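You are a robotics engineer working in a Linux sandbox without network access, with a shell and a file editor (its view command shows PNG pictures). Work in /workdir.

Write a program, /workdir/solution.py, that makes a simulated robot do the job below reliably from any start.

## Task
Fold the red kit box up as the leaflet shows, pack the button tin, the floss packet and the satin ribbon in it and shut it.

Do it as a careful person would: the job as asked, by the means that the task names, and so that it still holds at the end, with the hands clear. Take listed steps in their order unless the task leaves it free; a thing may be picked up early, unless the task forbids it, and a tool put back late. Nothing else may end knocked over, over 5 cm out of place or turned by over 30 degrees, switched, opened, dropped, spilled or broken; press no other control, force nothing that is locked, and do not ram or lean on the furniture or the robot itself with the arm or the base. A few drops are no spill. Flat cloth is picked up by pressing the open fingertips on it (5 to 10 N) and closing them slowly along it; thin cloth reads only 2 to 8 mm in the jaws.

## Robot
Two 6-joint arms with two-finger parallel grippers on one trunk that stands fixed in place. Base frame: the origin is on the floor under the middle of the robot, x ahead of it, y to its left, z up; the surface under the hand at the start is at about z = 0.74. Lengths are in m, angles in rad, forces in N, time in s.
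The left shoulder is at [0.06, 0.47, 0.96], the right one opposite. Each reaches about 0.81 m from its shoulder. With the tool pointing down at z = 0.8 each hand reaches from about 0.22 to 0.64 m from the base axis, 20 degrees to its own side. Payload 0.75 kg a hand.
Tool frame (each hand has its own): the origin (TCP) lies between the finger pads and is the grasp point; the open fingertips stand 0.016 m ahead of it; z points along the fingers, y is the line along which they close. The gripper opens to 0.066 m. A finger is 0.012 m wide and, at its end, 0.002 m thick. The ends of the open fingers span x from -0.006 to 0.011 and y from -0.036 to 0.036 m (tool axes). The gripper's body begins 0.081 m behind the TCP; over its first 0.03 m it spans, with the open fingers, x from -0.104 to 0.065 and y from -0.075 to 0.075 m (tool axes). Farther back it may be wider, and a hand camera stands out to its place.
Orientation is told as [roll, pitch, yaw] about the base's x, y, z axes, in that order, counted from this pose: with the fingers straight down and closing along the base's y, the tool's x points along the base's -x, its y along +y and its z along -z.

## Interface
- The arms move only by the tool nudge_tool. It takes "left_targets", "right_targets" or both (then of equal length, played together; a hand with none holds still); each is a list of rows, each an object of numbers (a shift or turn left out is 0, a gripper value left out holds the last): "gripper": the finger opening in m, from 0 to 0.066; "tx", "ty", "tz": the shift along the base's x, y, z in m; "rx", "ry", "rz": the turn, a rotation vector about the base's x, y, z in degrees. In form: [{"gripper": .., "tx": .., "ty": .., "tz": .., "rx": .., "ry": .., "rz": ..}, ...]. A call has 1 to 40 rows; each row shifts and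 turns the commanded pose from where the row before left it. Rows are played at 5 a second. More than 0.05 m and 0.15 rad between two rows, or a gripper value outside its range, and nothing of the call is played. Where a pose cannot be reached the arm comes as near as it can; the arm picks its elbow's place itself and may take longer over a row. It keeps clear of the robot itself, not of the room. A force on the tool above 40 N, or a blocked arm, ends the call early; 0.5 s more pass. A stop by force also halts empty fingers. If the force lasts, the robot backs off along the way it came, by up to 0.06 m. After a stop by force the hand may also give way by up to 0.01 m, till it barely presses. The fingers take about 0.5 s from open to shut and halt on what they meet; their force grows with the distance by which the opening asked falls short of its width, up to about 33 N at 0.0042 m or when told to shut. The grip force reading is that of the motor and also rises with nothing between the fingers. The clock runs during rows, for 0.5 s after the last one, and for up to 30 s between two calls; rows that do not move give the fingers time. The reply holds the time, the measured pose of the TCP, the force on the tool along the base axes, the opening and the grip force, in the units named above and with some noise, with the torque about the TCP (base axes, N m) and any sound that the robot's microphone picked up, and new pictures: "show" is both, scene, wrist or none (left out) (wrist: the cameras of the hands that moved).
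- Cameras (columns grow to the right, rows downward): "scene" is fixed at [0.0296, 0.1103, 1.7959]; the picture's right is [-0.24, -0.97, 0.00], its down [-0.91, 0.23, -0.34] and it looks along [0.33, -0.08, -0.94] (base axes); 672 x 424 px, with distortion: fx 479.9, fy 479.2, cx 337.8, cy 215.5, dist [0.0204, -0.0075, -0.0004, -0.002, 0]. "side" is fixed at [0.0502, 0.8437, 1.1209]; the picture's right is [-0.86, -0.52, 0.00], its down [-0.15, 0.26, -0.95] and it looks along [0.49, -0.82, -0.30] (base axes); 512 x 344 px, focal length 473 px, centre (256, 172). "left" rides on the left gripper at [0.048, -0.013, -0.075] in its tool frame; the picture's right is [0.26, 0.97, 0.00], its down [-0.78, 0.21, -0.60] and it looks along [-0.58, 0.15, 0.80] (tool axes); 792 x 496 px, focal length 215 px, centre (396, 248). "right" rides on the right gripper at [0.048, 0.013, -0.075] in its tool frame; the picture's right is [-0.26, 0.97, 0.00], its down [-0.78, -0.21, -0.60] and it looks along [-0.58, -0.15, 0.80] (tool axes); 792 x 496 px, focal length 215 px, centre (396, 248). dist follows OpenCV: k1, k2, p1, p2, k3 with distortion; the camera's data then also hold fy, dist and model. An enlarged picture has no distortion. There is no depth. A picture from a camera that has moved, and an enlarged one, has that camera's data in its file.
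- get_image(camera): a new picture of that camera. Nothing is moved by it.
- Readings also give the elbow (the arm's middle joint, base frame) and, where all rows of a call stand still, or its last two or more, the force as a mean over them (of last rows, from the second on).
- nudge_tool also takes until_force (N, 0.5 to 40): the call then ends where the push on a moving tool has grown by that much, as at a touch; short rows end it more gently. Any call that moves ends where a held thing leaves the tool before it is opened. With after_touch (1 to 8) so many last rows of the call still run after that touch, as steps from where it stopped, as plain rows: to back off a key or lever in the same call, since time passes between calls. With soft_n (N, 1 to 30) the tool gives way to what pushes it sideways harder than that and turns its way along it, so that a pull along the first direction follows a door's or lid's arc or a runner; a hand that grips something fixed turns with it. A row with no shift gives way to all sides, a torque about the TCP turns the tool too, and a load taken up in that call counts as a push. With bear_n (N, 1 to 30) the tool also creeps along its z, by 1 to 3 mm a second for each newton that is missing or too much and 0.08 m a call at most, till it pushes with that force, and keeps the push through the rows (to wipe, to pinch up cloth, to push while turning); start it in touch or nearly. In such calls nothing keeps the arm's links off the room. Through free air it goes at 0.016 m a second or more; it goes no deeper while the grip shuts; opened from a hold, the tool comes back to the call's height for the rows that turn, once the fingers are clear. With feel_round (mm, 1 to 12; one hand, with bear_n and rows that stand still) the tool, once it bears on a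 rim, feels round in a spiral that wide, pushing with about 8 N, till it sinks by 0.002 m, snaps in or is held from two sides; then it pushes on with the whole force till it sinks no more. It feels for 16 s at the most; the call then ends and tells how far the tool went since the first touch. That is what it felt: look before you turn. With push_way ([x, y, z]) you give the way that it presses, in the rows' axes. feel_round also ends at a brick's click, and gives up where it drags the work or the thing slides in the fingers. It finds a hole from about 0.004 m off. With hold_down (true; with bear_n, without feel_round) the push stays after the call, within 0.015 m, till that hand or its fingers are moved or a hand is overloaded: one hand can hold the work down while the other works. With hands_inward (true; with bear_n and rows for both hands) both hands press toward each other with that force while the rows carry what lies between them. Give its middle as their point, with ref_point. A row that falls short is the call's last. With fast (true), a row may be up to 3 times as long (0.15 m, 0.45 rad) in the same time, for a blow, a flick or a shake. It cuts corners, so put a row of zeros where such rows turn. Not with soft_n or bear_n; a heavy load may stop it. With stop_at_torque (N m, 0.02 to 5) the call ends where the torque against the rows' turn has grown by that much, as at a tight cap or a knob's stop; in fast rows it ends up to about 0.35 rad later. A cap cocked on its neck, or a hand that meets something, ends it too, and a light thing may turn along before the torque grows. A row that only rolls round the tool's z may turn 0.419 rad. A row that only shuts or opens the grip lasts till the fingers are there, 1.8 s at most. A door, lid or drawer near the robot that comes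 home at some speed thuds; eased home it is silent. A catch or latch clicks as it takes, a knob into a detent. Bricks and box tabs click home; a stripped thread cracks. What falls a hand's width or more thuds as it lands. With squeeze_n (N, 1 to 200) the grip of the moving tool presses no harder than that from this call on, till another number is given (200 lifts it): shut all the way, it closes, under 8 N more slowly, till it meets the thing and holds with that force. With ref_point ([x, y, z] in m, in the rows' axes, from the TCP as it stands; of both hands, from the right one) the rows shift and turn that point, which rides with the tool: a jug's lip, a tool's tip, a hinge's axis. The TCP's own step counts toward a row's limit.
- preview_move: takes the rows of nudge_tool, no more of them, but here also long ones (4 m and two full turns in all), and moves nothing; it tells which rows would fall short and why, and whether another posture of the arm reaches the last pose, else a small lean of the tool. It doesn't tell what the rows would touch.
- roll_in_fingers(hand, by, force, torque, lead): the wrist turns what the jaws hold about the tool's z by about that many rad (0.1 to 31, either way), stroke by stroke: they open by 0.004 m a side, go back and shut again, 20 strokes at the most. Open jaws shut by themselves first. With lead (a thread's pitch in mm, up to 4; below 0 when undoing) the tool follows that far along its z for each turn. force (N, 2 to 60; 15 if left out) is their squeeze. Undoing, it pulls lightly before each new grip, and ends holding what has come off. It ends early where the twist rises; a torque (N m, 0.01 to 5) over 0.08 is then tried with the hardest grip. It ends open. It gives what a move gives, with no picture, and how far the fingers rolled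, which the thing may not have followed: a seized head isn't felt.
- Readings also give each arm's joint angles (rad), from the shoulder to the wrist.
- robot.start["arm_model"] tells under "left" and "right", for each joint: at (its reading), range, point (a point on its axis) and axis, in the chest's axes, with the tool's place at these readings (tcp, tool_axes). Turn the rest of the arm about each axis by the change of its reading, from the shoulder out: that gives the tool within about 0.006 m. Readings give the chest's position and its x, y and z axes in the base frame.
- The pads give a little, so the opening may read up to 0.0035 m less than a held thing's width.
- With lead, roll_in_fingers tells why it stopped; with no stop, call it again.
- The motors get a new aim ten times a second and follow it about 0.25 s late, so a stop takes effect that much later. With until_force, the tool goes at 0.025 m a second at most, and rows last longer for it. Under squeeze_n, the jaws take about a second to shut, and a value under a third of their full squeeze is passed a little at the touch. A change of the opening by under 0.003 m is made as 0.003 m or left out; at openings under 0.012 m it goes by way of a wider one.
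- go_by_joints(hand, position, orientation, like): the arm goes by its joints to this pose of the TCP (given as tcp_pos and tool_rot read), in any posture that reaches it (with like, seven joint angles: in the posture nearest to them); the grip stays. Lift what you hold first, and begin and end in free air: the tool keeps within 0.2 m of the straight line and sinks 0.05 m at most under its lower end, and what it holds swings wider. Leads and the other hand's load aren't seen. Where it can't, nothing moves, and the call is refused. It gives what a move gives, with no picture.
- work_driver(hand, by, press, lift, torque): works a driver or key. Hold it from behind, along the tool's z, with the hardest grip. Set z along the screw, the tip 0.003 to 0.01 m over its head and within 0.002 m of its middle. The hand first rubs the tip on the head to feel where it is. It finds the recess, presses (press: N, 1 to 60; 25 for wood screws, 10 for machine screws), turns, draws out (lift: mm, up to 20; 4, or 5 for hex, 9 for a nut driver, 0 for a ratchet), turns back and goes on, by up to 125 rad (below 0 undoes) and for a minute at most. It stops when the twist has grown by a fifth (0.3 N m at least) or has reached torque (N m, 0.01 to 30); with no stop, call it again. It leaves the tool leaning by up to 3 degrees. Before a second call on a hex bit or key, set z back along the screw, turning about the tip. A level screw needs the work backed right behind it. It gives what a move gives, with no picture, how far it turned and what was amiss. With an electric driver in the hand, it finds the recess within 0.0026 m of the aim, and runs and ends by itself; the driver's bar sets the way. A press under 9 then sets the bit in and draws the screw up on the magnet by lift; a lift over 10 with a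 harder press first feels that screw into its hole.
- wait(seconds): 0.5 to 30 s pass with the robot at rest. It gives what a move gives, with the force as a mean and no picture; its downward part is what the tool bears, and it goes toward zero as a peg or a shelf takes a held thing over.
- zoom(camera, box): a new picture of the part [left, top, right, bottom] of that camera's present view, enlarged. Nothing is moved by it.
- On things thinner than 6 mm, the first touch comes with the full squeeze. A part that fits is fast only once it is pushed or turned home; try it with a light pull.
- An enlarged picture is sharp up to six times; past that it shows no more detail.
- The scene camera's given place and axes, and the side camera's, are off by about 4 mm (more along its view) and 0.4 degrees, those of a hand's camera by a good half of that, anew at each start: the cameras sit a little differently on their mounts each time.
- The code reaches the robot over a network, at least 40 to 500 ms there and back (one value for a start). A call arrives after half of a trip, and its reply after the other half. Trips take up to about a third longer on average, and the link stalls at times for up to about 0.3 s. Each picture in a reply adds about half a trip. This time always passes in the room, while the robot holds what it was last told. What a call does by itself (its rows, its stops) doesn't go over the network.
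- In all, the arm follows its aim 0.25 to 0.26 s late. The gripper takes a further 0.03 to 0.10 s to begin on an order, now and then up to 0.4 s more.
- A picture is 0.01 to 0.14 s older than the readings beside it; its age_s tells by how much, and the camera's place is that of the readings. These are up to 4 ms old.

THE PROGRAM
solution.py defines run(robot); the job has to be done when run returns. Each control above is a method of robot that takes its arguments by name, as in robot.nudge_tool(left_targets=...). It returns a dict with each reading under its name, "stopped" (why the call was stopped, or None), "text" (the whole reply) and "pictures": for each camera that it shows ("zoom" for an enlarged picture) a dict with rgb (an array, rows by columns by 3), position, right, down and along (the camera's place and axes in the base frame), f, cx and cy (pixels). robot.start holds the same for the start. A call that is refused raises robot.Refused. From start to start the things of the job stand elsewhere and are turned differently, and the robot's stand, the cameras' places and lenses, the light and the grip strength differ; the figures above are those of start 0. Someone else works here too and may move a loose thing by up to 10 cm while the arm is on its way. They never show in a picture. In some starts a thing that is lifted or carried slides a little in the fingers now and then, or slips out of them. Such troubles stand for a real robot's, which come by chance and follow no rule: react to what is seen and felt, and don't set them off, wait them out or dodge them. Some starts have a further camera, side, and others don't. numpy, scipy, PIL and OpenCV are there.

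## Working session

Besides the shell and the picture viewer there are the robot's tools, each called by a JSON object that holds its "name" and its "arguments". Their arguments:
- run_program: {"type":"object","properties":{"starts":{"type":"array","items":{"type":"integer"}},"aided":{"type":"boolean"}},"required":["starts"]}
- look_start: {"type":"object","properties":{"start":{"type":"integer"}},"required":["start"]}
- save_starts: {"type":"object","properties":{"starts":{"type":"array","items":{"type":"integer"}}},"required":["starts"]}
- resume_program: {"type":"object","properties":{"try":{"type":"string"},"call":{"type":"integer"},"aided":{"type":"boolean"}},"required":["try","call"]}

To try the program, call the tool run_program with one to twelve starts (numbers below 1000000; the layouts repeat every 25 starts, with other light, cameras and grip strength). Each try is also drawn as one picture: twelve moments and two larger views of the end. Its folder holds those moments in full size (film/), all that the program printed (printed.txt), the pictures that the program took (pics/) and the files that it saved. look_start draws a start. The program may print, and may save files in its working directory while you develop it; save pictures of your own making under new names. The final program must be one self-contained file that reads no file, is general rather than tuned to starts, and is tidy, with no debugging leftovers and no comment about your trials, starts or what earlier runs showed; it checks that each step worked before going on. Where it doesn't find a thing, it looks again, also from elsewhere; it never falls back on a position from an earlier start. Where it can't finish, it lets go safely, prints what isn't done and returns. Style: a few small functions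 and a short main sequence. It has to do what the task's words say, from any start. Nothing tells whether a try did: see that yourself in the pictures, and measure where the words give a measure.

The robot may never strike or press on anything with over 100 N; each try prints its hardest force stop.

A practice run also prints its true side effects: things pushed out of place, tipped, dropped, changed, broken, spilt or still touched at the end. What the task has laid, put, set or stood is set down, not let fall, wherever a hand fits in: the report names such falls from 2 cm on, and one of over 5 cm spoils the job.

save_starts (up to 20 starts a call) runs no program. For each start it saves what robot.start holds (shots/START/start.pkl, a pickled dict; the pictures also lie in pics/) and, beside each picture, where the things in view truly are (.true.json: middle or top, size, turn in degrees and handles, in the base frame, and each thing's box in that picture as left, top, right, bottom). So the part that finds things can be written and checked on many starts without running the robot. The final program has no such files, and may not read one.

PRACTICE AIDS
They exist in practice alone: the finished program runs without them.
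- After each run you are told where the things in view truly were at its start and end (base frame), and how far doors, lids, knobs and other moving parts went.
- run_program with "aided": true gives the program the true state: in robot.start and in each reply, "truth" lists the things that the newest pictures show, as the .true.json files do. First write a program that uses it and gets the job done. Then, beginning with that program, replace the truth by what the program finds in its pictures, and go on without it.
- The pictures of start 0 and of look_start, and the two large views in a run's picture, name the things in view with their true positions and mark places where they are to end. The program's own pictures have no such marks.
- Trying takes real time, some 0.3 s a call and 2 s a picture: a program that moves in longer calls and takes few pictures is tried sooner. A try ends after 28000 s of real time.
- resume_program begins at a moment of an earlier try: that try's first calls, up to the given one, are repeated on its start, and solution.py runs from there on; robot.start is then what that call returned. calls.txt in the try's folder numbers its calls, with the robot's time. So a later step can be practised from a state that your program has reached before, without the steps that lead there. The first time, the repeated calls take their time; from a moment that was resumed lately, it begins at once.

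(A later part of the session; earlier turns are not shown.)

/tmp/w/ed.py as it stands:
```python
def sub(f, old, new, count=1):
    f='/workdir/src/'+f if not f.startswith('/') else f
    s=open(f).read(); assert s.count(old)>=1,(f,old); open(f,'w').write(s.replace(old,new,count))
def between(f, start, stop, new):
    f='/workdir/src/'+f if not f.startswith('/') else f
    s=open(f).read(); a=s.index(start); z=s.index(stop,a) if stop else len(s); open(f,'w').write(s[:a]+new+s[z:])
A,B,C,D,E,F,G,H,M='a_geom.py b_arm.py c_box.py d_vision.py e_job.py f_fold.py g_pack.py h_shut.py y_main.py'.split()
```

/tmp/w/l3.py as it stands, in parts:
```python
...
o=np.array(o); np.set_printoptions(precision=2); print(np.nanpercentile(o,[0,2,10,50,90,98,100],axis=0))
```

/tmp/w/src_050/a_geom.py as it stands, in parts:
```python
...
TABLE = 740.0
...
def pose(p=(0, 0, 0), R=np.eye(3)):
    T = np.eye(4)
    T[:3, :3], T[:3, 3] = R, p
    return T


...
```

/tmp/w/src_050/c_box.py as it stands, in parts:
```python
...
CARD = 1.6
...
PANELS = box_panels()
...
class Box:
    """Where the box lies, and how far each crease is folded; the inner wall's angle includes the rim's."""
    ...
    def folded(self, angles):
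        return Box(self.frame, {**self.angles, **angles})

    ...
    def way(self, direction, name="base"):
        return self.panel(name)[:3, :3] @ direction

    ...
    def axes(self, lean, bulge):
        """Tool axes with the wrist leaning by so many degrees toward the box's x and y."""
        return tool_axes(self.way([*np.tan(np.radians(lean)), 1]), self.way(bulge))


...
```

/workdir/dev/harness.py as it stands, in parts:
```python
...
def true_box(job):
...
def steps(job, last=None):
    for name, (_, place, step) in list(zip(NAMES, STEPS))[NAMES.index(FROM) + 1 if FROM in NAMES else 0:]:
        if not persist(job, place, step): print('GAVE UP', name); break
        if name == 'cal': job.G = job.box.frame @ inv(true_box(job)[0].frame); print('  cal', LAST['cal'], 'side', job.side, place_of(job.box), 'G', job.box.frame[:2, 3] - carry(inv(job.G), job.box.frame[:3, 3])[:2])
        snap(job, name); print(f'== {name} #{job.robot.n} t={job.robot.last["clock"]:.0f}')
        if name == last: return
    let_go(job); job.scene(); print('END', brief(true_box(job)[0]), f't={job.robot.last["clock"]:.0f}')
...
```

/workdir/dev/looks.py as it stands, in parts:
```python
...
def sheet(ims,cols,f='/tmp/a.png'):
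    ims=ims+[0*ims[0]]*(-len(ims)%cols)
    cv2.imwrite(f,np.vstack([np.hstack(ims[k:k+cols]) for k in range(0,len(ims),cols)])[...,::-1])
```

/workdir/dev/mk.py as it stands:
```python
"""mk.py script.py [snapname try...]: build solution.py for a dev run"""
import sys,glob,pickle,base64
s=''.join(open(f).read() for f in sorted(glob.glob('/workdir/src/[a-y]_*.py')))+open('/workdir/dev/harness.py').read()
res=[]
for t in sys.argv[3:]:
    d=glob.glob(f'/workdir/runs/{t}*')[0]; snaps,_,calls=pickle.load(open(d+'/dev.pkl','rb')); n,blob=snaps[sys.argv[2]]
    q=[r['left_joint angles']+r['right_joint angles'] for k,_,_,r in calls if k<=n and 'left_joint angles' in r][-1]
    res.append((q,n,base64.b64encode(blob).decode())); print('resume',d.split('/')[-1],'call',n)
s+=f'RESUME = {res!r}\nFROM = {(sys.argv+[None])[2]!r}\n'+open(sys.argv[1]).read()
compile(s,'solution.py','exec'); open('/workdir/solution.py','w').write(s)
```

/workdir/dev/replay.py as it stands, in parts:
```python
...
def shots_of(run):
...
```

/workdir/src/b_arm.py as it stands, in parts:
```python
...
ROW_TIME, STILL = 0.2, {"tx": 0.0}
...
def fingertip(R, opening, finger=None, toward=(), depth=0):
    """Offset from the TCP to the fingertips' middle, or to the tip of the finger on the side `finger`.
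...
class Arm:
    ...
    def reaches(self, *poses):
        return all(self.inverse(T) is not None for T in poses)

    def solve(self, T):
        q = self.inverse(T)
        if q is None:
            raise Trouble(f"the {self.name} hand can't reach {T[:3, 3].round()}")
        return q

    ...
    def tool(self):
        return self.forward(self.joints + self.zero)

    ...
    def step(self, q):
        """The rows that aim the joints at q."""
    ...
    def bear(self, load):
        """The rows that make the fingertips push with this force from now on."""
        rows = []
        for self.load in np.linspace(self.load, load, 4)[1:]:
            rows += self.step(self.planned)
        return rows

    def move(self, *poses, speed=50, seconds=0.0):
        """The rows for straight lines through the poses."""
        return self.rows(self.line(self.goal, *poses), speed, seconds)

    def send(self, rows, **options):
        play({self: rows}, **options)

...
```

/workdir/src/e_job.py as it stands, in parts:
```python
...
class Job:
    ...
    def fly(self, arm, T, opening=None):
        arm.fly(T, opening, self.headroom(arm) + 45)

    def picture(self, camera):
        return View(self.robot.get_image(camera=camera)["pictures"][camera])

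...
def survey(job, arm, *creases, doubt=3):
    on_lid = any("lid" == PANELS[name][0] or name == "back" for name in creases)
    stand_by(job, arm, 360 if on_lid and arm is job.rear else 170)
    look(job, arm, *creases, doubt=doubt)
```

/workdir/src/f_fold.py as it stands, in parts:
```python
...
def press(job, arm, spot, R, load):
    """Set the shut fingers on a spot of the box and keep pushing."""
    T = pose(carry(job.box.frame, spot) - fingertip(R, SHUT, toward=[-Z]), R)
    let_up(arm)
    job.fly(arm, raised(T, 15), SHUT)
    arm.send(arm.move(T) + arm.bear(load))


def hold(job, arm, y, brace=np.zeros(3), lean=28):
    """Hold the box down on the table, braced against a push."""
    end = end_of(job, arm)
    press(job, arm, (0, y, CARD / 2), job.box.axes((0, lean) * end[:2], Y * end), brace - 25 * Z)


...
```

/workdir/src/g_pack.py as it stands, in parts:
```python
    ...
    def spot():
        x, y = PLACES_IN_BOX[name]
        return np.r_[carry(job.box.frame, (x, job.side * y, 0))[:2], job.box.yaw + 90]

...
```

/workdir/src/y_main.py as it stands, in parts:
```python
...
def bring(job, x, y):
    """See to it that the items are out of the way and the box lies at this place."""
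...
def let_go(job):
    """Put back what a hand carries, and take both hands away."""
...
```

```bash
cd /workdir
python3 - <<'E'
exec(open('/tmp/w/ed.py').read())
f='/workdir/dev/b.py'
sub(f,"""        cur.append('{'+re.sub(r'\\s+',' ',l)[:130]+'}')""","""        m=re.match(r'#\\d+ (tin|packet|ribbon) \\[[^]]*\\]\\s+(err \\[([^]]*)\\])?\\s*(true.*tilt [0-5] )?\\s*\\w+$',l)
        if m and len(sys.argv)<3 and (not m[3] or max(abs(float(x)) for x in m[3].split())<7.5): cur.append('.'); continue
        m=re.match(r'#(\\d+) (tin|packet|ribbon) None.*tilt (\\d+) (\\w+)$',l)
        if m and len(sys.argv)<3:
            if sum('none' in c for c in cur)<4: cur.append(f'#{m[1]}:{m[2]}-none-{m[4]}'+(f'-tilt{m[3]}' if int(m[3])>5 else ''))
            continue
        if 'click, click' in l: cur.append('clicks'); continue
        if l.startswith('cal ('): cur.append(re.sub(r'np.float64|G .*','',l[4:])); continue
        m=re.match(r'#\\d+ [FL] (\\w+) (-?\\d+/-?\\d+) \\(.*ERR \\[([^]]*)\\]',l)
        if m and len(sys.argv)<3: cur.append(m[2]+f'(e{max(abs(float(x)) for x in m[3].split()):.0f})'); continue
        cur.append('{'+re.sub(r'\\s+',' ',l)[:130]+'}')""")
sub(f,"[:3500]","[:1500]")
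E
cat > /tmp/w/v.py <<'E'
exec(open('/workdir/dev/replay.py').read())
ims=[]
for run,n in (('052_start10',402),('052_start10',357),('052_start3',353),('052_start1',33),('052_start5',352),('052_start3',454),('052_start2',359),('052_start2',365),('052_start11',465)):
    S,snaps,*_=shots_of(run); n=min(S,key=lambda k:abs(k-n)); im=picture(S[n]['file'])['rgb']; im=cv2.resize(im,(475,298)); cv2.putText(im,f'{run[4:]} {n}',(5,20),0,.6,(255,255,0),2); ims.append(im)
sheet(ims,3)
E
python3 /tmp/w/v.py
```

```text
(no output)
```

View /tmp/a.png

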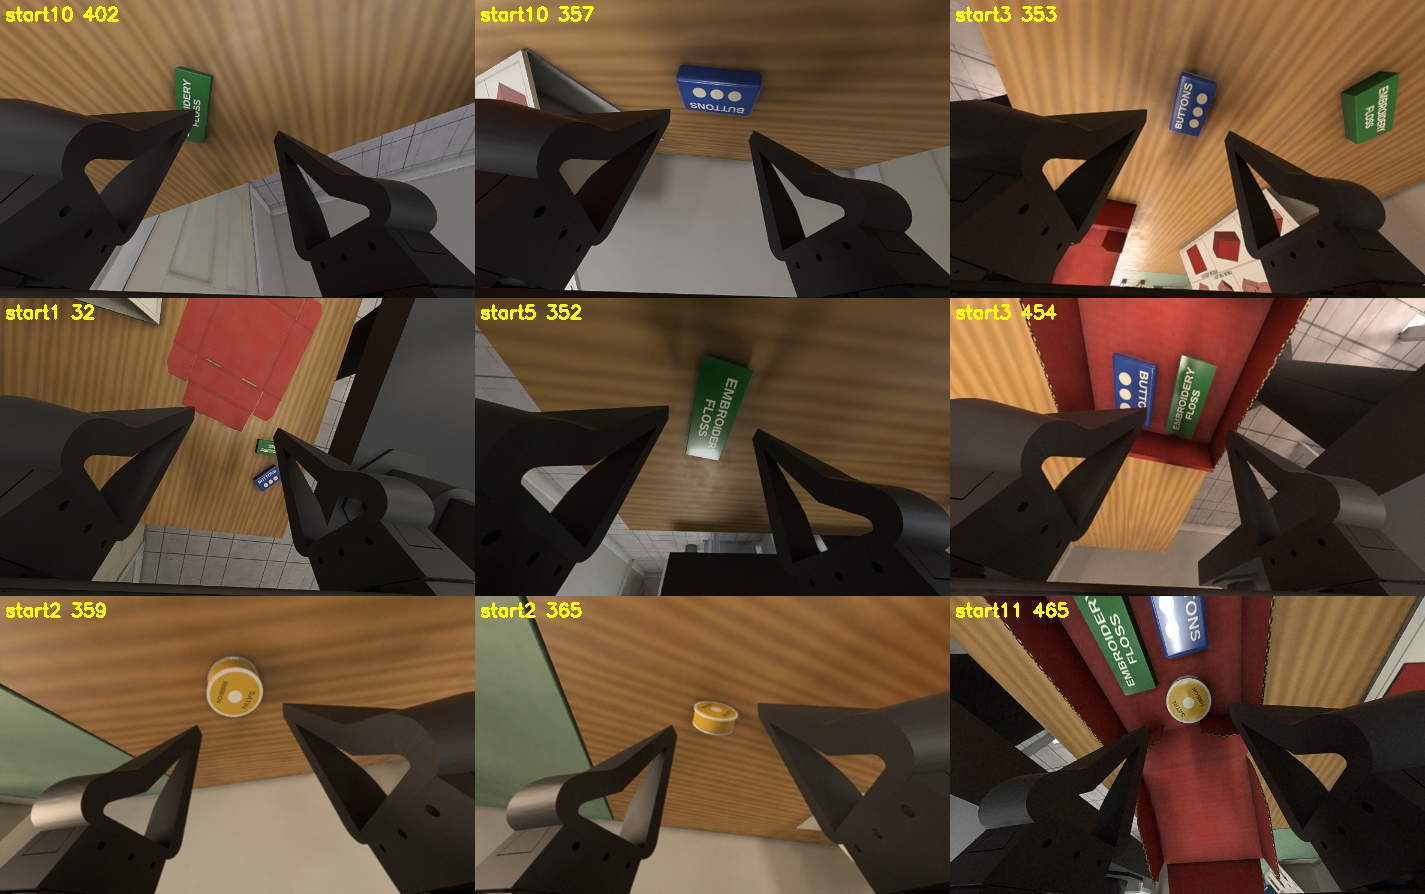

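```bash
cd /workdir && cat > dev/lift.py <<'E'
def trial(job, arm, name, along, length, R, P=10, N=6, settle=2, opening=40, top=10):
    flat, out = Box(job.box.frame), PANELS[name][1]; outward = flat.way(out)
    tip = fingertip(R, opening, outward if opening else None, [-Z, -outward])
    def at(radius, angle=0, above=0): return pose(flat.folded({name: angle}).spot(name, along, radius, above - CARD / 2) - tip, R)
    if not arm.reaches(at(length + 22, above=12), at(length, 12)): return 'x'
    job.fly(arm, at(length + 22, above=12), opening)
    arm.send(arm.move(at(length + 6)) + arm.bear(-N * Z - 6 * outward) + arm.move(at(length - 2), speed=15) + arm.bear(-N * Z - (P + 2) * outward) + 2 * [STILL])
    arm.send(arm.bear(-P * outward) + settle * [STILL])
    rows = []
    for angle in (2, 6, top):
        arm.load = -P * flat.folded({name: angle / 2}).way(out, name); rows += arm.step(arm.solve(at(length - 2, angle)))
    arm.send(rows); res = []
    for k in range(2):
        job.picture(arm.name); res.append(true_box(job)[0].angles[name])
    h = (arm.tool[:3, 3] + tip)[2] - TABLE; F = job.robot.last[arm.name + '_wrist_force'] @ outward
    arm.send(arm.bear(0 * Z) + arm.move(at(length + 10, 10), at(length + 22, 12)))
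    job.picture(arm.name); rest = true_box(job)[0].angles[name]
    return f'{res[0]:.0f},{res[1]:.0f}(h{h:.0f} F{F:.0f})' + (f'R{rest:.1f}' if rest > 0.5 else '')
V = [(14,22,{}),(14,0,{}),(5,22,{}),(25,22,{}),(35,0,{}),(14,22,dict(P=6)),(14,22,dict(P=15)),(14,22,dict(N=12)),(14,10,dict(P=19,N=10)),(25,0,dict(P=15)),(30,0,dict(opening=0)),(14,22,{})]
def script(job):
    steps(job, 'cal')
    for name, place, arm, along, length in (('flap', (430, 170), job.rear, 0, 44.8), ('far wing', (390, 130), job.rear, -255, 44.7), ('inner', (391, -25), job.front, 0, 50)):
        bring(job, *place); out = PANELS[name][1]; lat = X if out[1] else -Y
        if name == 'flap': press(job, job.front, (0, -160, CARD / 2), job.box.axes((0, 26), Y), job.box.way(-5 * Y) - 25 * Z)
        elif name == 'inner': hold(job, job.rear, 91, job.box.way(5 * Y), lean=33)
        else: press(job, job.front, (-35, -195, CARD / 2), job.box.axes((0, 22), Y), job.box.way(5 * X) - 25 * Z)
        survey(job, arm, name); o = []
        for a, b, kw in V:
            if name == 'inner' and a < 10: o.append('x'); continue
            try: o.append(trial(job, arm, name, along, length, job.box.axes((a * out + b * lat)[:2], out if kw.get('opening') == 0 else lat), **kw))
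            except Trouble as e: o.append('T')
        print('RES', name, *o)
    let_go(job)
E
python3 dev/mk.py dev/lift.py
```

```text
(no output)
```

{"name": "run_program", "arguments": {"starts": [0,1,10], "aided": true}}

```text
start 0: the program ran to its end; ended at 564 s after 314 calls; force stops 0; side effects: none; picture: runs/053_start0/film.png
truly, at the start (base frame, m): red kit box middle [0.405, 0.036, 0.741], turned 175.0 degrees; button tin middle [0.358, 0.318, 0.749], turned 24.0 degrees; red kit box inside top [0.405, 0.035, 0.742], turned 175.0 degrees; floss packet middle [0.544, 0.387, 0.749], turned -134.0 degrees; satin ribbon middle [0.414, -0.467, 0.749], turned -1.0 degrees; red kit box inner wall middle [0.42, 0.202, 0.741], turned to -0.0 degrees (shut 90.0, open 0.0); red kit box wall top middle [0.417, 0.174, 0.741], turned to -0.0 degrees (shut 90.0, open 0.0); red kit box front wall middle [0.415, 0.146, 0.741], turned to -0.0 degrees (shut 90.0, open 0.0); red kit box left front ear middle [0.521, 0.138, 0.741], turned to -0.0 degrees (shut 90.0, open 0.0); red kit box right back ear middle [0.289, -0.064, 0.741], turned to 0.0 degrees (shut 90.0, open 0.0); red kit box back wall middle [0.396, -0.074, 0.741], turned to -0.0 degrees (shut 90.0, open 0.0); red kit box right lid wing middle [0.288, -0.176, 0.741], turned to 0.0 degrees (shut 90.0, open 0.0); red kit box lid middle [0.386, -0.181, 0.741], turned to 0.0 degrees (shut 90.0, open 0.0); red kit box right front ear middle [0.309, 0.156, 0.741], turned to -0.0 degrees (shut 90.0, open 0.0); red kit box right side middle [0.299, 0.045, 0.741], turned to -0.0 degrees (shut 90.0, open 0.0); red kit box left lid wing middle [0.484, -0.193, 0.741], turned to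 0.0 degrees (shut 90.0, open 0.0)
truly, at the end (base frame, m): red kit box middle [0.403, -0.027, 0.741], turned 178.0 degrees; button tin middle [0.341, 0.372, 0.749], turned 38.0 degrees; red kit box inside top [0.403, -0.028, 0.742], turned 178.0 degrees; floss packet middle [0.547, 0.39, 0.749], turned -135.0 degrees; satin ribbon middle [0.414, -0.467, 0.749], turned -1.0 degrees; red kit box lid flap middle [0.394, -0.348, 0.741], turned to 0.9 degrees (shut 90.0, open 0.0); red kit box right lid wing middle [0.299, -0.246, 0.741], turned to 0.2 degrees (shut 90.0, open 0.0); red kit box lid middle [0.397, -0.245, 0.741], turned to 0.1 degrees (shut 90.0, open 0.0); red kit box left lid wing middle [0.495, -0.251, 0.741], turned to 0.4 degrees (shut 90.0, open 0.0); red kit box right back ear middle [0.293, -0.134, 0.741], turned to -0.0 degrees (shut 90.0, open 0.0); red kit box inner wall middle [0.407, 0.139, 0.748], turned to 4.2 degrees (shut 90.0, open 0.0); red kit box back wall middle [0.4, -0.138, 0.741], turned to -0.1 degrees (shut 90.0, open 0.0); red kit box wall top middle [0.407, 0.112, 0.741], turned to 9.1 degrees (shut 90.0, open 0.0)
truly, parts that move: red kit box inner wall turns from 90 (shut) to 0 (open) degrees: -0 at the start, -0 to 17.1 on the way, 4.2 at the end; red kit box wall top turns from 90 (shut) to 0 (open) degrees: -0 at the start, -0 to 25 on the way, 9.1 at the end; red kit box front wall turns from 90 (shut) to 0 (open) degrees: -0 at the start, -0 to 0.6 on the way, 0 at the end; red kit box left front ear turns from 90 (shut) to 0 (open) degrees: -0 at the start, -0 to 0.1 on the way, 0.1 at the end; red kit box right back ear turns from 90 (shut) to 0 (open) degrees: 0 at the start, 0 to 0 on the way, -0 at the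 end; red kit box back wall turns from 90 (shut) to 0 (open) degrees: -0 at the start, -0.2 to -0 on the way, -0.1 at the end; red kit box right lid wing turns from 90 (shut) to 0 (open) degrees: 0 at the start, 0 to 0.2 on the way, 0.2 at the end; red kit box lid turns from 90 (shut) to 0 (open) degrees: 0 at the start, 0 to 0.1 on the way, 0.1 at the end

start 1: the program ran to its end; ended at 717 s after 330 calls; force stops 0; side effects: none; picture: runs/053_start1/film.png
truly, at the start (base frame, m): red kit box middle [0.461, 0.03, 0.741], turned -174.0 degrees; button tin middle [0.603, 0.357, 0.749], turned 53.0 degrees; red kit box inside top [0.461, 0.029, 0.742], turned -174.0 degrees; floss packet middle [0.401, 0.294, 0.749], turned -65.0 degrees; satin ribbon middle [0.402, -0.429, 0.749], turned -56.0 degrees; red kit box right back ear middle [0.367, -0.09, 0.741], turned to 0.0 degrees (shut 90.0, open 0.0); red kit box right lid wing middle [0.387, -0.2, 0.741], turned to 0.0 degrees (shut 90.0, open 0.0); red kit box right side middle [0.355, 0.019, 0.741], turned to -0.0 degrees (shut 90.0, open 0.0); red kit box back wall middle [0.473, -0.08, 0.741], turned to -0.0 degrees (shut 90.0, open 0.0); red kit box lid middle [0.484, -0.186, 0.741], turned to 0.0 degrees (shut 90.0, open 0.0); red kit box right front ear middle [0.343, 0.13, 0.741], turned to -0.0 degrees (shut 90.0, open 0.0); red kit box lid flap middle [0.495, -0.289, 0.741], turned to 0.0 degrees (shut 90.0, open 0.0); red kit box inner wall middle [0.444, 0.196, 0.741], turned to -0.0 degrees (shut 90.0, open 0.0); red kit box wall top middle [0.447, 0.169, 0.741], turned to -0.0 degrees (shut 90.0, open 0.0); red kit box front wall middle [0.45, 0.14, 0.741], turned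 to -0.0 degrees (shut 90.0, open 0.0); red kit box left lid wing middle [0.582, -0.18, 0.741], turned to 0.0 degrees (shut 90.0, open 0.0)
truly, at the end (base frame, m): red kit box middle [0.401, -0.031, 0.741], turned 179.0 degrees; button tin middle [0.603, 0.357, 0.749], turned 53.0 degrees; red kit box inside top [0.4, -0.032, 0.742], turned 179.0 degrees; floss packet middle [0.459, 0.395, 0.749], turned 2.0 degrees; satin ribbon middle [0.402, -0.429, 0.749], turned -56.0 degrees; red kit box lid flap middle [0.396, -0.351, 0.741], turned to 0.6 degrees (shut 90.0, open 0.0); red kit box right lid wing middle [0.299, -0.251, 0.741], turned to 0.2 degrees (shut 90.0, open 0.0); red kit box lid middle [0.397, -0.248, 0.741], turned to 0.1 degrees (shut 90.0, open 0.0); red kit box left lid wing middle [0.495, -0.253, 0.741], turned to 0.0 degrees (shut 90.0, open 0.0); red kit box right back ear middle [0.292, -0.139, 0.741], turned to -0.0 degrees (shut 90.0, open 0.0); red kit box inner wall middle [0.403, 0.136, 0.747], turned to 3.5 degrees (shut 90.0, open 0.0); red kit box back wall middle [0.399, -0.141, 0.741], turned to -0.1 degrees (shut 90.0, open 0.0)
truly, parts that move: red kit box right back ear turns from 90 (shut) to 0 (open) degrees: 0 at the start, 0 to 0 on the way, -0 at the end; red kit box right lid wing turns from 90 (shut) to 0 (open) degrees: 0 at the start, 0 to 0.3 on the way, 0.2 at the end; red kit box right side turns from 90 (shut) to 0 (open) degrees: -0 at the start, -0 to -0 on the way, 0 at the end; red kit box back wall turns from 90 (shut) to 0 (open) degrees: -0 at the start, -0.1 to -0 on the way, -0.1 at the end; red kit box lid turns from 90 (shut) to 0 (open) degrees: 0 at the start, 0 to 0.1 on the way, 0.1 at the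 end; red kit box right front ear turns from 90 (shut) to 0 (open) degrees: -0 at the start, -0 to 0.1 on the way, 0.1 at the end; red kit box lid flap turns from 90 (shut) to 0 (open) degrees: 0 at the start, 0 to 7 on the way, 0.6 at the end; red kit box inner wall turns from 90 (shut) to 0 (open) degrees: -0 at the start, -0 to 15.8 on the way, 3.5 at the end

start 10: the program ran to its end; ended at 577 s after 340 calls; force stops 0; side effects: none; picture: runs/053_start10/film.png
truly, at the start (base frame, m): red kit box middle [0.483, 0.045, 0.741], turned -174.0 degrees; button tin middle [0.686, 0.218, 0.749], turned -99.0 degrees; red kit box inside top [0.483, 0.044, 0.742], turned -174.0 degrees; floss packet middle [0.6, 0.321, 0.749], turned -133.0 degrees; satin ribbon middle [0.487, -0.374, 0.749], turned -15.0 degrees; red kit box right back ear middle [0.389, -0.076, 0.741], turned to 0.0 degrees (shut 90.0, open 0.0); red kit box right lid wing middle [0.41, -0.186, 0.741], turned to 0.0 degrees (shut 90.0, open 0.0); red kit box right side middle [0.376, 0.033, 0.741], turned to -0.0 degrees (shut 90.0, open 0.0); red kit box back wall middle [0.495, -0.065, 0.741], turned to -0.0 degrees (shut 90.0, open 0.0); red kit box lid middle [0.507, -0.171, 0.741], turned to 0.0 degrees (shut 90.0, open 0.0); red kit box right front ear middle [0.364, 0.144, 0.741], turned to -0.0 degrees (shut 90.0, open 0.0); red kit box lid flap middle [0.519, -0.273, 0.741], turned to 0.0 degrees (shut 90.0, open 0.0)
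truly, at the end (base frame, m): red kit box middle [0.405, -0.025, 0.741], turned 179.0 degrees; button tin middle [0.686, 0.218, 0.749], turned -99.0 degrees; red kit box inside top [0.405, -0.026, 0.742], turned 179.0 degrees; floss packet middle [0.603, 0.326, 0.749], turned -138.0 degrees; satin ribbon middle [0.438, -0.428, 0.749], turned -15.0 degrees; red kit box lid flap middle [0.399, -0.345, 0.741], turned to 0.3 degrees (shut 90.0, open 0.0); red kit box right lid wing middle [0.303, -0.244, 0.741], turned to 0.2 degrees (shut 90.0, open 0.0); red kit box lid middle [0.401, -0.242, 0.741], turned to 0.1 degrees (shut 90.0, open 0.0); red kit box left lid wing middle [0.499, -0.248, 0.741], turned to 0.1 degrees (shut 90.0, open 0.0); red kit box right back ear middle [0.296, -0.133, 0.741], turned to -0.0 degrees (shut 90.0, open 0.0); red kit box back wall middle [0.403, -0.135, 0.741], turned to -0.1 degrees (shut 90.0, open 0.0); red kit box inner wall middle [0.408, 0.142, 0.742], turned to 1.0 degrees (shut 90.0, open 0.0)
truly, parts that move: red kit box right back ear turns from 90 (shut) to 0 (open) degrees: 0 at the start, 0 to 0 on the way, -0 at the end; red kit box right lid wing turns from 90 (shut) to 0 (open) degrees: 0 at the start, 0 to 0.2 on the way, 0.2 at the end; red kit box right side turns from 90 (shut) to 0 (open) degrees: -0 at the start, -0 to -0 on the way, 0 at the end; red kit box back wall turns from 90 (shut) to 0 (open) degrees: -0 at the start, -0.2 to -0 on the way, -0.1 at the end; red kit box lid turns from 90 (shut) to 0 (open) degrees: 0 at the start, 0 to 0.1 on the way, 0.1 at the end; red kit box right front ear turns from 90 (shut) to 0 (open) degrees: -0 at the start, -0 to 0.1 on the way, 0.1 at the end; red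 kit box lid flap turns from 90 (shut) to 0 (open) degrees: 0 at the start, 0 to 7.6 on the way, 0.3 at the end; red kit box inner wall turns from 90 (shut) to 0 (open) degrees: -0 at the start, -0.1 to 5.3 on the way, 1 at the end
```

```bash
cd /workdir; grep -h "RES\|Trouble\|Error\|!!" runs/053*/printed.txt | cut -c1-260
```

```text
RES flap 5,5(h4 F9) 7,7(h5 F10) 5,5(h3 F6)R0.6 6,6(h4 F7) 5,5(h4 F8) 5,5(h3 F4) 5,5(h3 F14) 4,4(h2 F5)R0.7 5,5(h3 F15)R0.6 3,3(h4 F14)R0.7 -0,-0(h11 F-2) 1,1(h9 F-1)R1.0
RES far wing 6,6(h5 F13) x 6,7(h5 F12) x x 0,0(h4 F9) 2,2(h3 F17)R0.8 3,4(h2 F19) 3,3(h2 F28)R1.0 x x 3,3(h2 F17)
RES inner 7,7(h6 F9)R1.6 7,7(h4 F10)R1.5 x 8,8(h5 F8)R1.3 30,30(h11 F-1)R3.8 11,11(h5 F6)R3.7 10,10(h7 F12)R4.0 11,11(h6 F9)R3.7 13,13(h8 F19)R3.5 41,42(h14 F3)R13.1 27,27(h11 F10)R12.9 37,37(h11 F3)R13.3
RES flap 4,4(h1 F10)R0.6 6,6(h3 F9) 6,7(h3 F4) -0,-0(h7 F-0) 4,4(h3 F8) 6,6(h4 F2) 5,5(h3 F12) 0,0(h4 F7) 4,4(h3 F17)R0.7 7,7(h5 F15) -0,-0(h9 F-1) 5,5(h3 F11)R0.6
RES far wing 5,5(h3 F10) x 7,7(h3 F13) x x 7,7(h4 F9) 2,2(h0 F17)R0.9 6,6(h2 F19) x x x 7,0(h4 F15)
RES inner 7,7(h4 F7)R1.7 9,9(h6 F9)R1.3 x 28,29(h6 F8)R1.0 4,4(h4 F9)R2.1 8,9(h5 F4)R1.3 9,9(h5 F12)R1.5 9,11(h5 F7)R0.7 9,9(h7 F18)R1.5 36,37(h11 F12)R11.1 24,24(h8 F10)R10.3 29,35(h9 F6)R11.2
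RES flap 7,8(h4 F7) 6,6(h3 F9)R0.6 6,6(h3 F7) -0,-0(h9 F-0) 5,5(h4 F9) -0,-0(h11 F-4) 6,6(h4 F12) 6,6(h3 F11) 6,6(h4 F17) 6,6(h5 F13) -0,-0(h10 F-1) 6,6(h3 F8)
RES far wing 8,8(h5 F20) x 8,8(h4 F17) x x 6,6(h3 F15) 6,6(h3 F22) 7,7(h3 F14) 5,5(h3 F25) x x 8,8(h5 F9)
RES inner 6,7(h4 F8)R1.7 8,8(h5 F8)R1.3 x 8,8(h5 F9)R1.2 6,6(h4 F10)R1.7 7,7(h4 F4)R1.3 6,6(h4 F16)R1.7 10,10(h6 F8)R1.3 8,8(h6 F18)R1.2 7,8(h6 F13)R1.2 0,0(h13 F-1) 2,2(h11 F-0)R1.9
```

```bash
cd /workdir && python3 - <<'E'
exec(open('/tmp/w/ed.py').read())
f='/workdir/dev/lift.py'
between(f,"    rows = []\n","V = [","""    o = []
    for stage in ((2, 6, 10), (15,), (20,), (25,), (30,), (36,), (42,)):
        rows = []
        for angle in stage:
            arm.load = -P * flat.folded({name: angle / 2}).way(out, name); rows += arm.step(arm.solve(at(length - 2, angle)))
        arm.send(rows); job.picture(arm.name); a = true_box(job)[0].angles[name]; p = arm.tool[:3, 3] + tip
        o.append(f"{a:.0f}(h{p[2] - TABLE:.0f} r{(p - flat.spot(name, along, 0)) @ outward:.0f} F{job.robot.last[arm.name + '_wrist_force'] @ outward:.0f})")
        if a < 3: break
    arm.send(arm.bear(0 * Z) + arm.move(at(length + 10, angle), at(length + 22, 12)))
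    job.picture(arm.name); rest = true_box(job)[0].angles[name]
    return ' '.join(o) + f' R{rest:.1f}\\n', rest
""")
between(f,"V = [","def script","V = [(14,22,{}),(14,0,dict(P=15)),(5,10,dict(P=15)),(25,0,dict(P=15)),(35,0,{})]\n")
sub(f,"""('far wing', (390, 130), job.rear, -255, 44.7), """,'')
sub(f,"""('flap', (430, 170), job.rear""","""('flap', (430, 150), job.rear""")
between(f,"            try: o.append","    let_go(job)","""            try: t, rest = trial(job, arm, name, along, length, job.box.axes((a * out + b * lat)[:2], lat), **kw)
            except Trouble as e: t, rest = 'T\\n', 0
            print('RES', name, a, b, kw, t, end='')
            if rest > 4: break
""")
sub(f,"return 'x'","return 'x\\n', 0")
E
python3 dev/mk.py dev/lift.py
```

```text
(no output)
```

{"name": "run_program", "arguments": {"starts": [0,1,11], "aided": true}}

```text
start 0: the program ran to its end; ended at 253 s after 147 calls; force stops 0; side effects: none; picture: runs/054_start0/film.png
truly, at the start (base frame, m): red kit box middle [0.405, 0.036, 0.741], turned 175.0 degrees; button tin middle [0.358, 0.318, 0.749], turned 24.0 degrees; red kit box inside top [0.405, 0.035, 0.742], turned 175.0 degrees; floss packet middle [0.544, 0.387, 0.749], turned -134.0 degrees; satin ribbon middle [0.414, -0.467, 0.749], turned -1.0 degrees; red kit box inner wall middle [0.42, 0.202, 0.741], turned to -0.0 degrees (shut 90.0, open 0.0); red kit box wall top middle [0.417, 0.174, 0.741], turned to -0.0 degrees (shut 90.0, open 0.0); red kit box front wall middle [0.415, 0.146, 0.741], turned to -0.0 degrees (shut 90.0, open 0.0); red kit box left front ear middle [0.521, 0.138, 0.741], turned to -0.0 degrees (shut 90.0, open 0.0); red kit box right back ear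 middle [0.289, -0.064, 0.741], turned to 0.0 degrees (shut 90.0, open 0.0); red kit box back wall middle [0.396, -0.074, 0.741], turned to -0.0 degrees (shut 90.0, open 0.0); red kit box right lid wing middle [0.288, -0.176, 0.741], turned to 0.0 degrees (shut 90.0, open 0.0); red kit box lid middle [0.386, -0.181, 0.741], turned to 0.0 degrees (shut 90.0, open 0.0); red kit box right front ear middle [0.309, 0.156, 0.741], turned to -0.0 degrees (shut 90.0, open 0.0); red kit box right side middle [0.299, 0.045, 0.741], turned to -0.0 degrees (shut 90.0, open 0.0); red kit box left lid wing middle [0.484, -0.193, 0.741], turned to 0.0 degrees (shut 90.0, open 0.0)
truly, at the end (base frame, m): red kit box middle [0.397, -0.026, 0.741], turned -180.0 degrees; button tin middle [0.345, 0.357, 0.749], turned 36.0 degrees; red kit box inside top [0.397, -0.027, 0.742], turned -180.0 degrees; floss packet middle [0.544, 0.387, 0.749], turned -134.0 degrees; satin ribbon middle [0.414, -0.467, 0.749], turned -1.0 degrees; red kit box lid flap middle [0.4, -0.343, 0.752], turned to 31.0 degrees (shut 90.0, open 0.0); red kit box right lid wing middle [0.301, -0.248, 0.741], turned to 0.2 degrees (shut 90.0, open 0.0); red kit box lid middle [0.399, -0.244, 0.741], turned to 0.1 degrees (shut 90.0, open 0.0); red kit box left lid wing middle [0.497, -0.247, 0.741], turned to 0.1 degrees (shut 90.0, open 0.0); red kit box right back ear middle [0.291, -0.137, 0.741], turned to -0.0 degrees (shut 90.0, open 0.0); red kit box inner wall middle [0.396, 0.141, 0.745], turned to -0.8 degrees (shut 90.0, open 0.0); red kit box back wall middle [0.398, -0.137, 0.741], turned to -0.1 degrees (shut 90.0, open 0.0); red kit box wall top middle [0.397, 0.113, 0.741], turned to 9.1 degrees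 (shut 90.0, open 0.0)
truly, parts that move: red kit box inner wall turns from 90 (shut) to 0 (open) degrees: -0 at the start, -0.8 to 13.9 on the way, -0.8 at the end; red kit box wall top turns from 90 (shut) to 0 (open) degrees: -0 at the start, -0 to 28.4 on the way, 9.1 at the end; red kit box front wall turns from 90 (shut) to 0 (open) degrees: -0 at the start, -0 to 3.8 on the way, 0 at the end; red kit box left front ear turns from 90 (shut) to 0 (open) degrees: -0 at the start, -0 to 0.1 on the way, 0.1 at the end; red kit box right back ear turns from 90 (shut) to 0 (open) degrees: 0 at the start, 0 to 0 on the way, -0 at the end; red kit box back wall turns from 90 (shut) to 0 (open) degrees: -0 at the start, -0.2 to -0 on the way, -0.1 at the end; red kit box right lid wing turns from 90 (shut) to 0 (open) degrees: 0 at the start, 0 to 0.2 on the way, 0.2 at the end; red kit box lid turns from 90 (shut) to 0 (open) degrees: 0 at the start, 0 to 0.1 on the way, 0.1 at the end

start 1: the program ran to its end; ended at 330 s after 157 calls; force stops 0; side effects: none; picture: runs/054_start1/film.png
truly, at the start (base frame, m): red kit box middle [0.461, 0.03, 0.741], turned -174.0 degrees; button tin middle [0.603, 0.357, 0.749], turned 53.0 degrees; red kit box inside top [0.461, 0.029, 0.742], turned -174.0 degrees; floss packet middle [0.401, 0.294, 0.749], turned -65.0 degrees; satin ribbon middle [0.402, -0.429, 0.749], turned -56.0 degrees; red kit box right back ear middle [0.367, -0.09, 0.741], turned to 0.0 degrees (shut 90.0, open 0.0); red kit box right lid wing middle [0.387, -0.2, 0.741], turned to 0.0 degrees (shut 90.0, open 0.0); red kit box right side middle [0.355, 0.019, 0.741], turned to -0.0 degrees (shut 90.0, open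 0.0); red kit box back wall middle [0.473, -0.08, 0.741], turned to -0.0 degrees (shut 90.0, open 0.0); red kit box lid middle [0.484, -0.186, 0.741], turned to 0.0 degrees (shut 90.0, open 0.0); red kit box right front ear middle [0.343, 0.13, 0.741], turned to -0.0 degrees (shut 90.0, open 0.0); red kit box lid flap middle [0.495, -0.289, 0.741], turned to 0.0 degrees (shut 90.0, open 0.0); red kit box inner wall middle [0.444, 0.196, 0.741], turned to -0.0 degrees (shut 90.0, open 0.0); red kit box wall top middle [0.447, 0.169, 0.741], turned to -0.0 degrees (shut 90.0, open 0.0); red kit box front wall middle [0.45, 0.14, 0.741], turned to -0.0 degrees (shut 90.0, open 0.0); red kit box left lid wing middle [0.582, -0.18, 0.741], turned to 0.0 degrees (shut 90.0, open 0.0)
truly, at the end (base frame, m): red kit box middle [0.4, -0.029, 0.741], turned -179.0 degrees; button tin middle [0.603, 0.357, 0.749], turned 53.0 degrees; red kit box inside top [0.4, -0.03, 0.742], turned -179.0 degrees; floss packet middle [0.456, 0.395, 0.749], turned 1.0 degrees; satin ribbon middle [0.402, -0.429, 0.749], turned -56.0 degrees; red kit box lid flap middle [0.403, -0.349, 0.743], turned to 5.7 degrees (shut 90.0, open 0.0); red kit box right lid wing middle [0.304, -0.251, 0.741], turned to 0.2 degrees (shut 90.0, open 0.0); red kit box lid middle [0.402, -0.246, 0.741], turned to 0.1 degrees (shut 90.0, open 0.0); red kit box left lid wing middle [0.5, -0.249, 0.741], turned to 0.2 degrees (shut 90.0, open 0.0); red kit box right back ear middle [0.294, -0.14, 0.741], turned to -0.0 degrees (shut 90.0, open 0.0); red kit box inner wall middle [0.398, 0.136, 0.752], turned to 4.5 degrees (shut 90.0, open 0.0); red kit box back wall middle [0.401, -0.139, 0.741], turned to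 -0.1 degrees (shut 90.0, open 0.0); red kit box wall top middle [0.398, 0.11, 0.742], turned to 18.0 degrees (shut 90.0, open 0.0)
truly, parts that move: red kit box right back ear turns from 90 (shut) to 0 (open) degrees: 0 at the start, 0 to 0 on the way, -0 at the end; red kit box right lid wing turns from 90 (shut) to 0 (open) degrees: 0 at the start, 0 to 0.2 on the way, 0.2 at the end; red kit box right side turns from 90 (shut) to 0 (open) degrees: -0 at the start, -0 to -0 on the way, 0 at the end; red kit box back wall turns from 90 (shut) to 0 (open) degrees: -0 at the start, -0.1 to -0 on the way, -0.1 at the end; red kit box lid turns from 90 (shut) to 0 (open) degrees: 0 at the start, 0 to 0.1 on the way, 0.1 at the end; red kit box right front ear turns from 90 (shut) to 0 (open) degrees: -0 at the start, -0 to 0.1 on the way, 0.1 at the end; red kit box lid flap turns from 90 (shut) to 0 (open) degrees: 0 at the start, 0 to 17.7 on the way, 5.7 at the end; red kit box inner wall turns from 90 (shut) to 0 (open) degrees: -0 at the start, -0 to 16.6 on the way, 4.5 at the end

start 11: the program ran to its end; ended at 342 s after 161 calls; force stops 0; side effects: none; picture: runs/054_start11/film.png
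truly, at the start (base frame, m): red kit box middle [0.436, 0.205, 0.741], turned 169.0 degrees; button tin middle [0.302, 0.509, 0.749], turned -132.0 degrees; red kit box inside top [0.435, 0.204, 0.742], turned 169.0 degrees; floss packet middle [0.311, 0.43, 0.749], turned 3.0 degrees; satin ribbon middle [0.435, -0.315, 0.749], turned -163.0 degrees; red kit box right lid wing middle [0.296, 0.007, 0.741], turned to 0.0 degrees (shut 90.0, open 0.0); red kit box right back ear middle [0.309, 0.118, 0.741], turned to 0.0 degrees (shut 90.0, open 0.0); red kit box lid middle [0.393, -0.008, 0.741], turned to 0.0 degrees (shut 90.0, open 0.0); red kit box back wall middle [0.414, 0.096, 0.741], turned to -0.0 degrees (shut 90.0, open 0.0); red kit box lid flap middle [0.372, -0.109, 0.741], turned to 0.0 degrees (shut 90.0, open 0.0); red kit box right side middle [0.331, 0.226, 0.741], turned to -0.0 degrees (shut 90.0, open 0.0); red kit box left lid wing middle [0.488, -0.032, 0.741], turned to 0.0 degrees (shut 90.0, open 0.0); red kit box right front ear middle [0.353, 0.335, 0.741], turned to -0.0 degrees (shut 90.0, open 0.0); red kit box inner wall middle [0.469, 0.369, 0.741], turned to -0.0 degrees (shut 90.0, open 0.0); red kit box left back ear middle [0.519, 0.076, 0.741], turned to 0.0 degrees (shut 90.0, open 0.0); red kit box wall top middle [0.463, 0.341, 0.741], turned to -0.0 degrees (shut 90.0, open 0.0)
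truly, at the end (base frame, m): red kit box middle [0.396, -0.02, 0.741], turned -178.0 degrees; button tin middle [0.302, 0.509, 0.749], turned -132.0 degrees; red kit box inside top [0.396, -0.021, 0.742], turned -178.0 degrees; floss packet middle [0.311, 0.43, 0.749], turned 3.0 degrees; satin ribbon middle [0.454, -0.427, 0.749], turned -163.0 degrees; red kit box lid flap middle [0.404, -0.337, 0.752], turned to 29.7 degrees (shut 90.0, open 0.0); red kit box right lid wing middle [0.304, -0.244, 0.741], turned to 0.2 degrees (shut 90.0, open 0.0); corner post middle [0.32, -0.75, 0.793], turned -90.0 degrees; red kit box lid middle [0.402, -0.237, 0.741], turned to 0.1 degrees (shut 90.0, open 0.0); corner post middle [0.32, -0.81, 0.793], turned -90.0 degrees; door panel middle [0.436, -0.775, 0.793], turned -90.0 degrees; red kit box left lid wing middle [0.5, -0.238, 0.741], turned to 0.2 degrees (shut 90.0, open 0.0); red kit box right back ear middle [0.292, -0.133, 0.741], turned to -0.0 degrees (shut 90.0, open 0.0); red kit box inner wall middle [0.391, 0.146, 0.75], turned to 20.4 degrees (shut 90.0, open 0.0); red kit box back wall middle [0.399, -0.13, 0.741], turned to -0.1 degrees (shut 90.0, open 0.0); corner post middle [0.32, -0.87, 0.793], turned -90.0 degrees
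truly, parts that move: red kit box right lid wing turns from 90 (shut) to 0 (open) degrees: 0 at the start, 0 to 0.2 on the way, 0.2 at the end; red kit box right back ear turns from 90 (shut) to 0 (open) degrees: 0 at the start, 0 to 0 on the way, -0 at the end; red kit box lid turns from 90 (shut) to 0 (open) degrees: 0 at the start, 0 to 0.1 on the way, 0.1 at the end; red kit box back wall turns from 90 (shut) to 0 (open) degrees: -0 at the start, -0.2 to -0 on the way, -0.1 at the end; red kit box lid flap turns from 90 (shut) to 0 (open) degrees: 0 at the start, 0 to 60.9 on the way, 29.7 at the end; red kit box right side turns from 90 (shut) to 0 (open) degrees: -0 at the start, -0 to -0 on the way, 0 at the end; red kit box left lid wing turns from 90 (shut) to 0 (open) degrees: 0 at the start, 0 to 0.2 on the way, 0.2 at the end; red kit box right front ear turns from 90 (shut) to 0 (open) degrees: -0 at the start, -0 to 0.1 on the way, 0.1 at the end
```

```bash
cd /workdir; grep -h "RES\|Trouble\|Error\|!!" runs/054*/printed.txt | cut -c1-260
```

```text
RES flap 14 22 {} 6(h4 r42 F6) 10(h7 r42 F9) 0(h14 r17 F-1) R0.0
RES flap 14 0 {'P': 15} 6(h5 r42 F14) 0(h15 r9 F0) R0.2
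RES flap 5 10 {'P': 15} 7(h5 r42 F14) 13(h9 r41 F12) 17(h13 r40 F13) 25(h18 r39 F14) 35(h23 r36 F15) 42(h29 r33 F13) 82(h36 r13 F6) R28.3
RES inner 14 22 {} 6(h6 r47 F7) 11(h10 r47 F9) 0(h18 r30 F-1) R0.0
RES inner 14 0 {'P': 15} 6(h6 r47 F13) 0(h11 r47 F13) R0.5
RES inner 25 0 {'P': 15} 7(h5 r48 F14) 1(h17 r19 F-1) R1.4
RES inner 35 0 {} 26(h10 r33 F-2) 28(h14 r32 F-1) 30(h16 r32 F1) 32(h19 r32 F1) 36(h24 r29 F2) 39(h26 r28 F1) 42(h29 r26 F1) R8.3
RES flap 14 22 {} 5(h3 r43 F8) 9(h6 r42 F8) 13(h10 r42 F9) 0(h17 r12 F-1) R0.4
RES flap 14 0 {'P': 15} 8(h5 r42 F13) 12(h8 r41 F12) 18(h14 r40 F12) 6(h19 r37 F5) 6(h23 r3 F1) 6(h25 r3 F0) 6(h27 r2 F1) R5.7
RES inner 14 22 {} 7(h5 r48 F9) 11(h8 r47 F10) 17(h14 r46 F9) 0(h19 r34 F-0) R0.0
RES inner 14 0 {'P': 15} 8(h6 r46 F11) 1(h17 r19 F0) R1.0
RES inner 25 0 {'P': 15} 37(h12 r37 F10) 40(h16 r28 F2) 44(h18 r26 F3) 48(h22 r24 F1) 50(h24 r23 F1) 53(h27 r22 F2) 56(h30 r19 F2) R22.5
RES flap 14 22 {} 7(h4 r42 F6) 11(h8 r42 F6) 0(h14 r17 F0) R0.1
RES flap 14 0 {'P': 15} 7(h5 r41 F13) 12(h9 r40 F12) 0(h18 r9 F0) R0.3
RES flap 5 10 {'P': 15} 7(h5 r40 F8) 11(h7 r40 F11) 16(h11 r40 F14) 21(h16 r39 F13) 31(h21 r36 F14) 40(h27 r32 F13) 61(h38 r22 F10) R29.8
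RES inner 14 22 {} 8(h6 r47 F9) 13(h11 r46 F11) 18(h16 r45 F9) 22(h19 r44 F10) 25(h22 r43 F10) 0(h28 r28 F1) R0.5
RES inner 14 0 {'P': 15} 9(h8 r47 F16) 12(h11 r46 F16) 19(h17 r45 F15) 24(h21 r43 F14) 31(h26 r41 F15) 39(h32 r38 F15) 55(h40 r31 F12) R20.3
```

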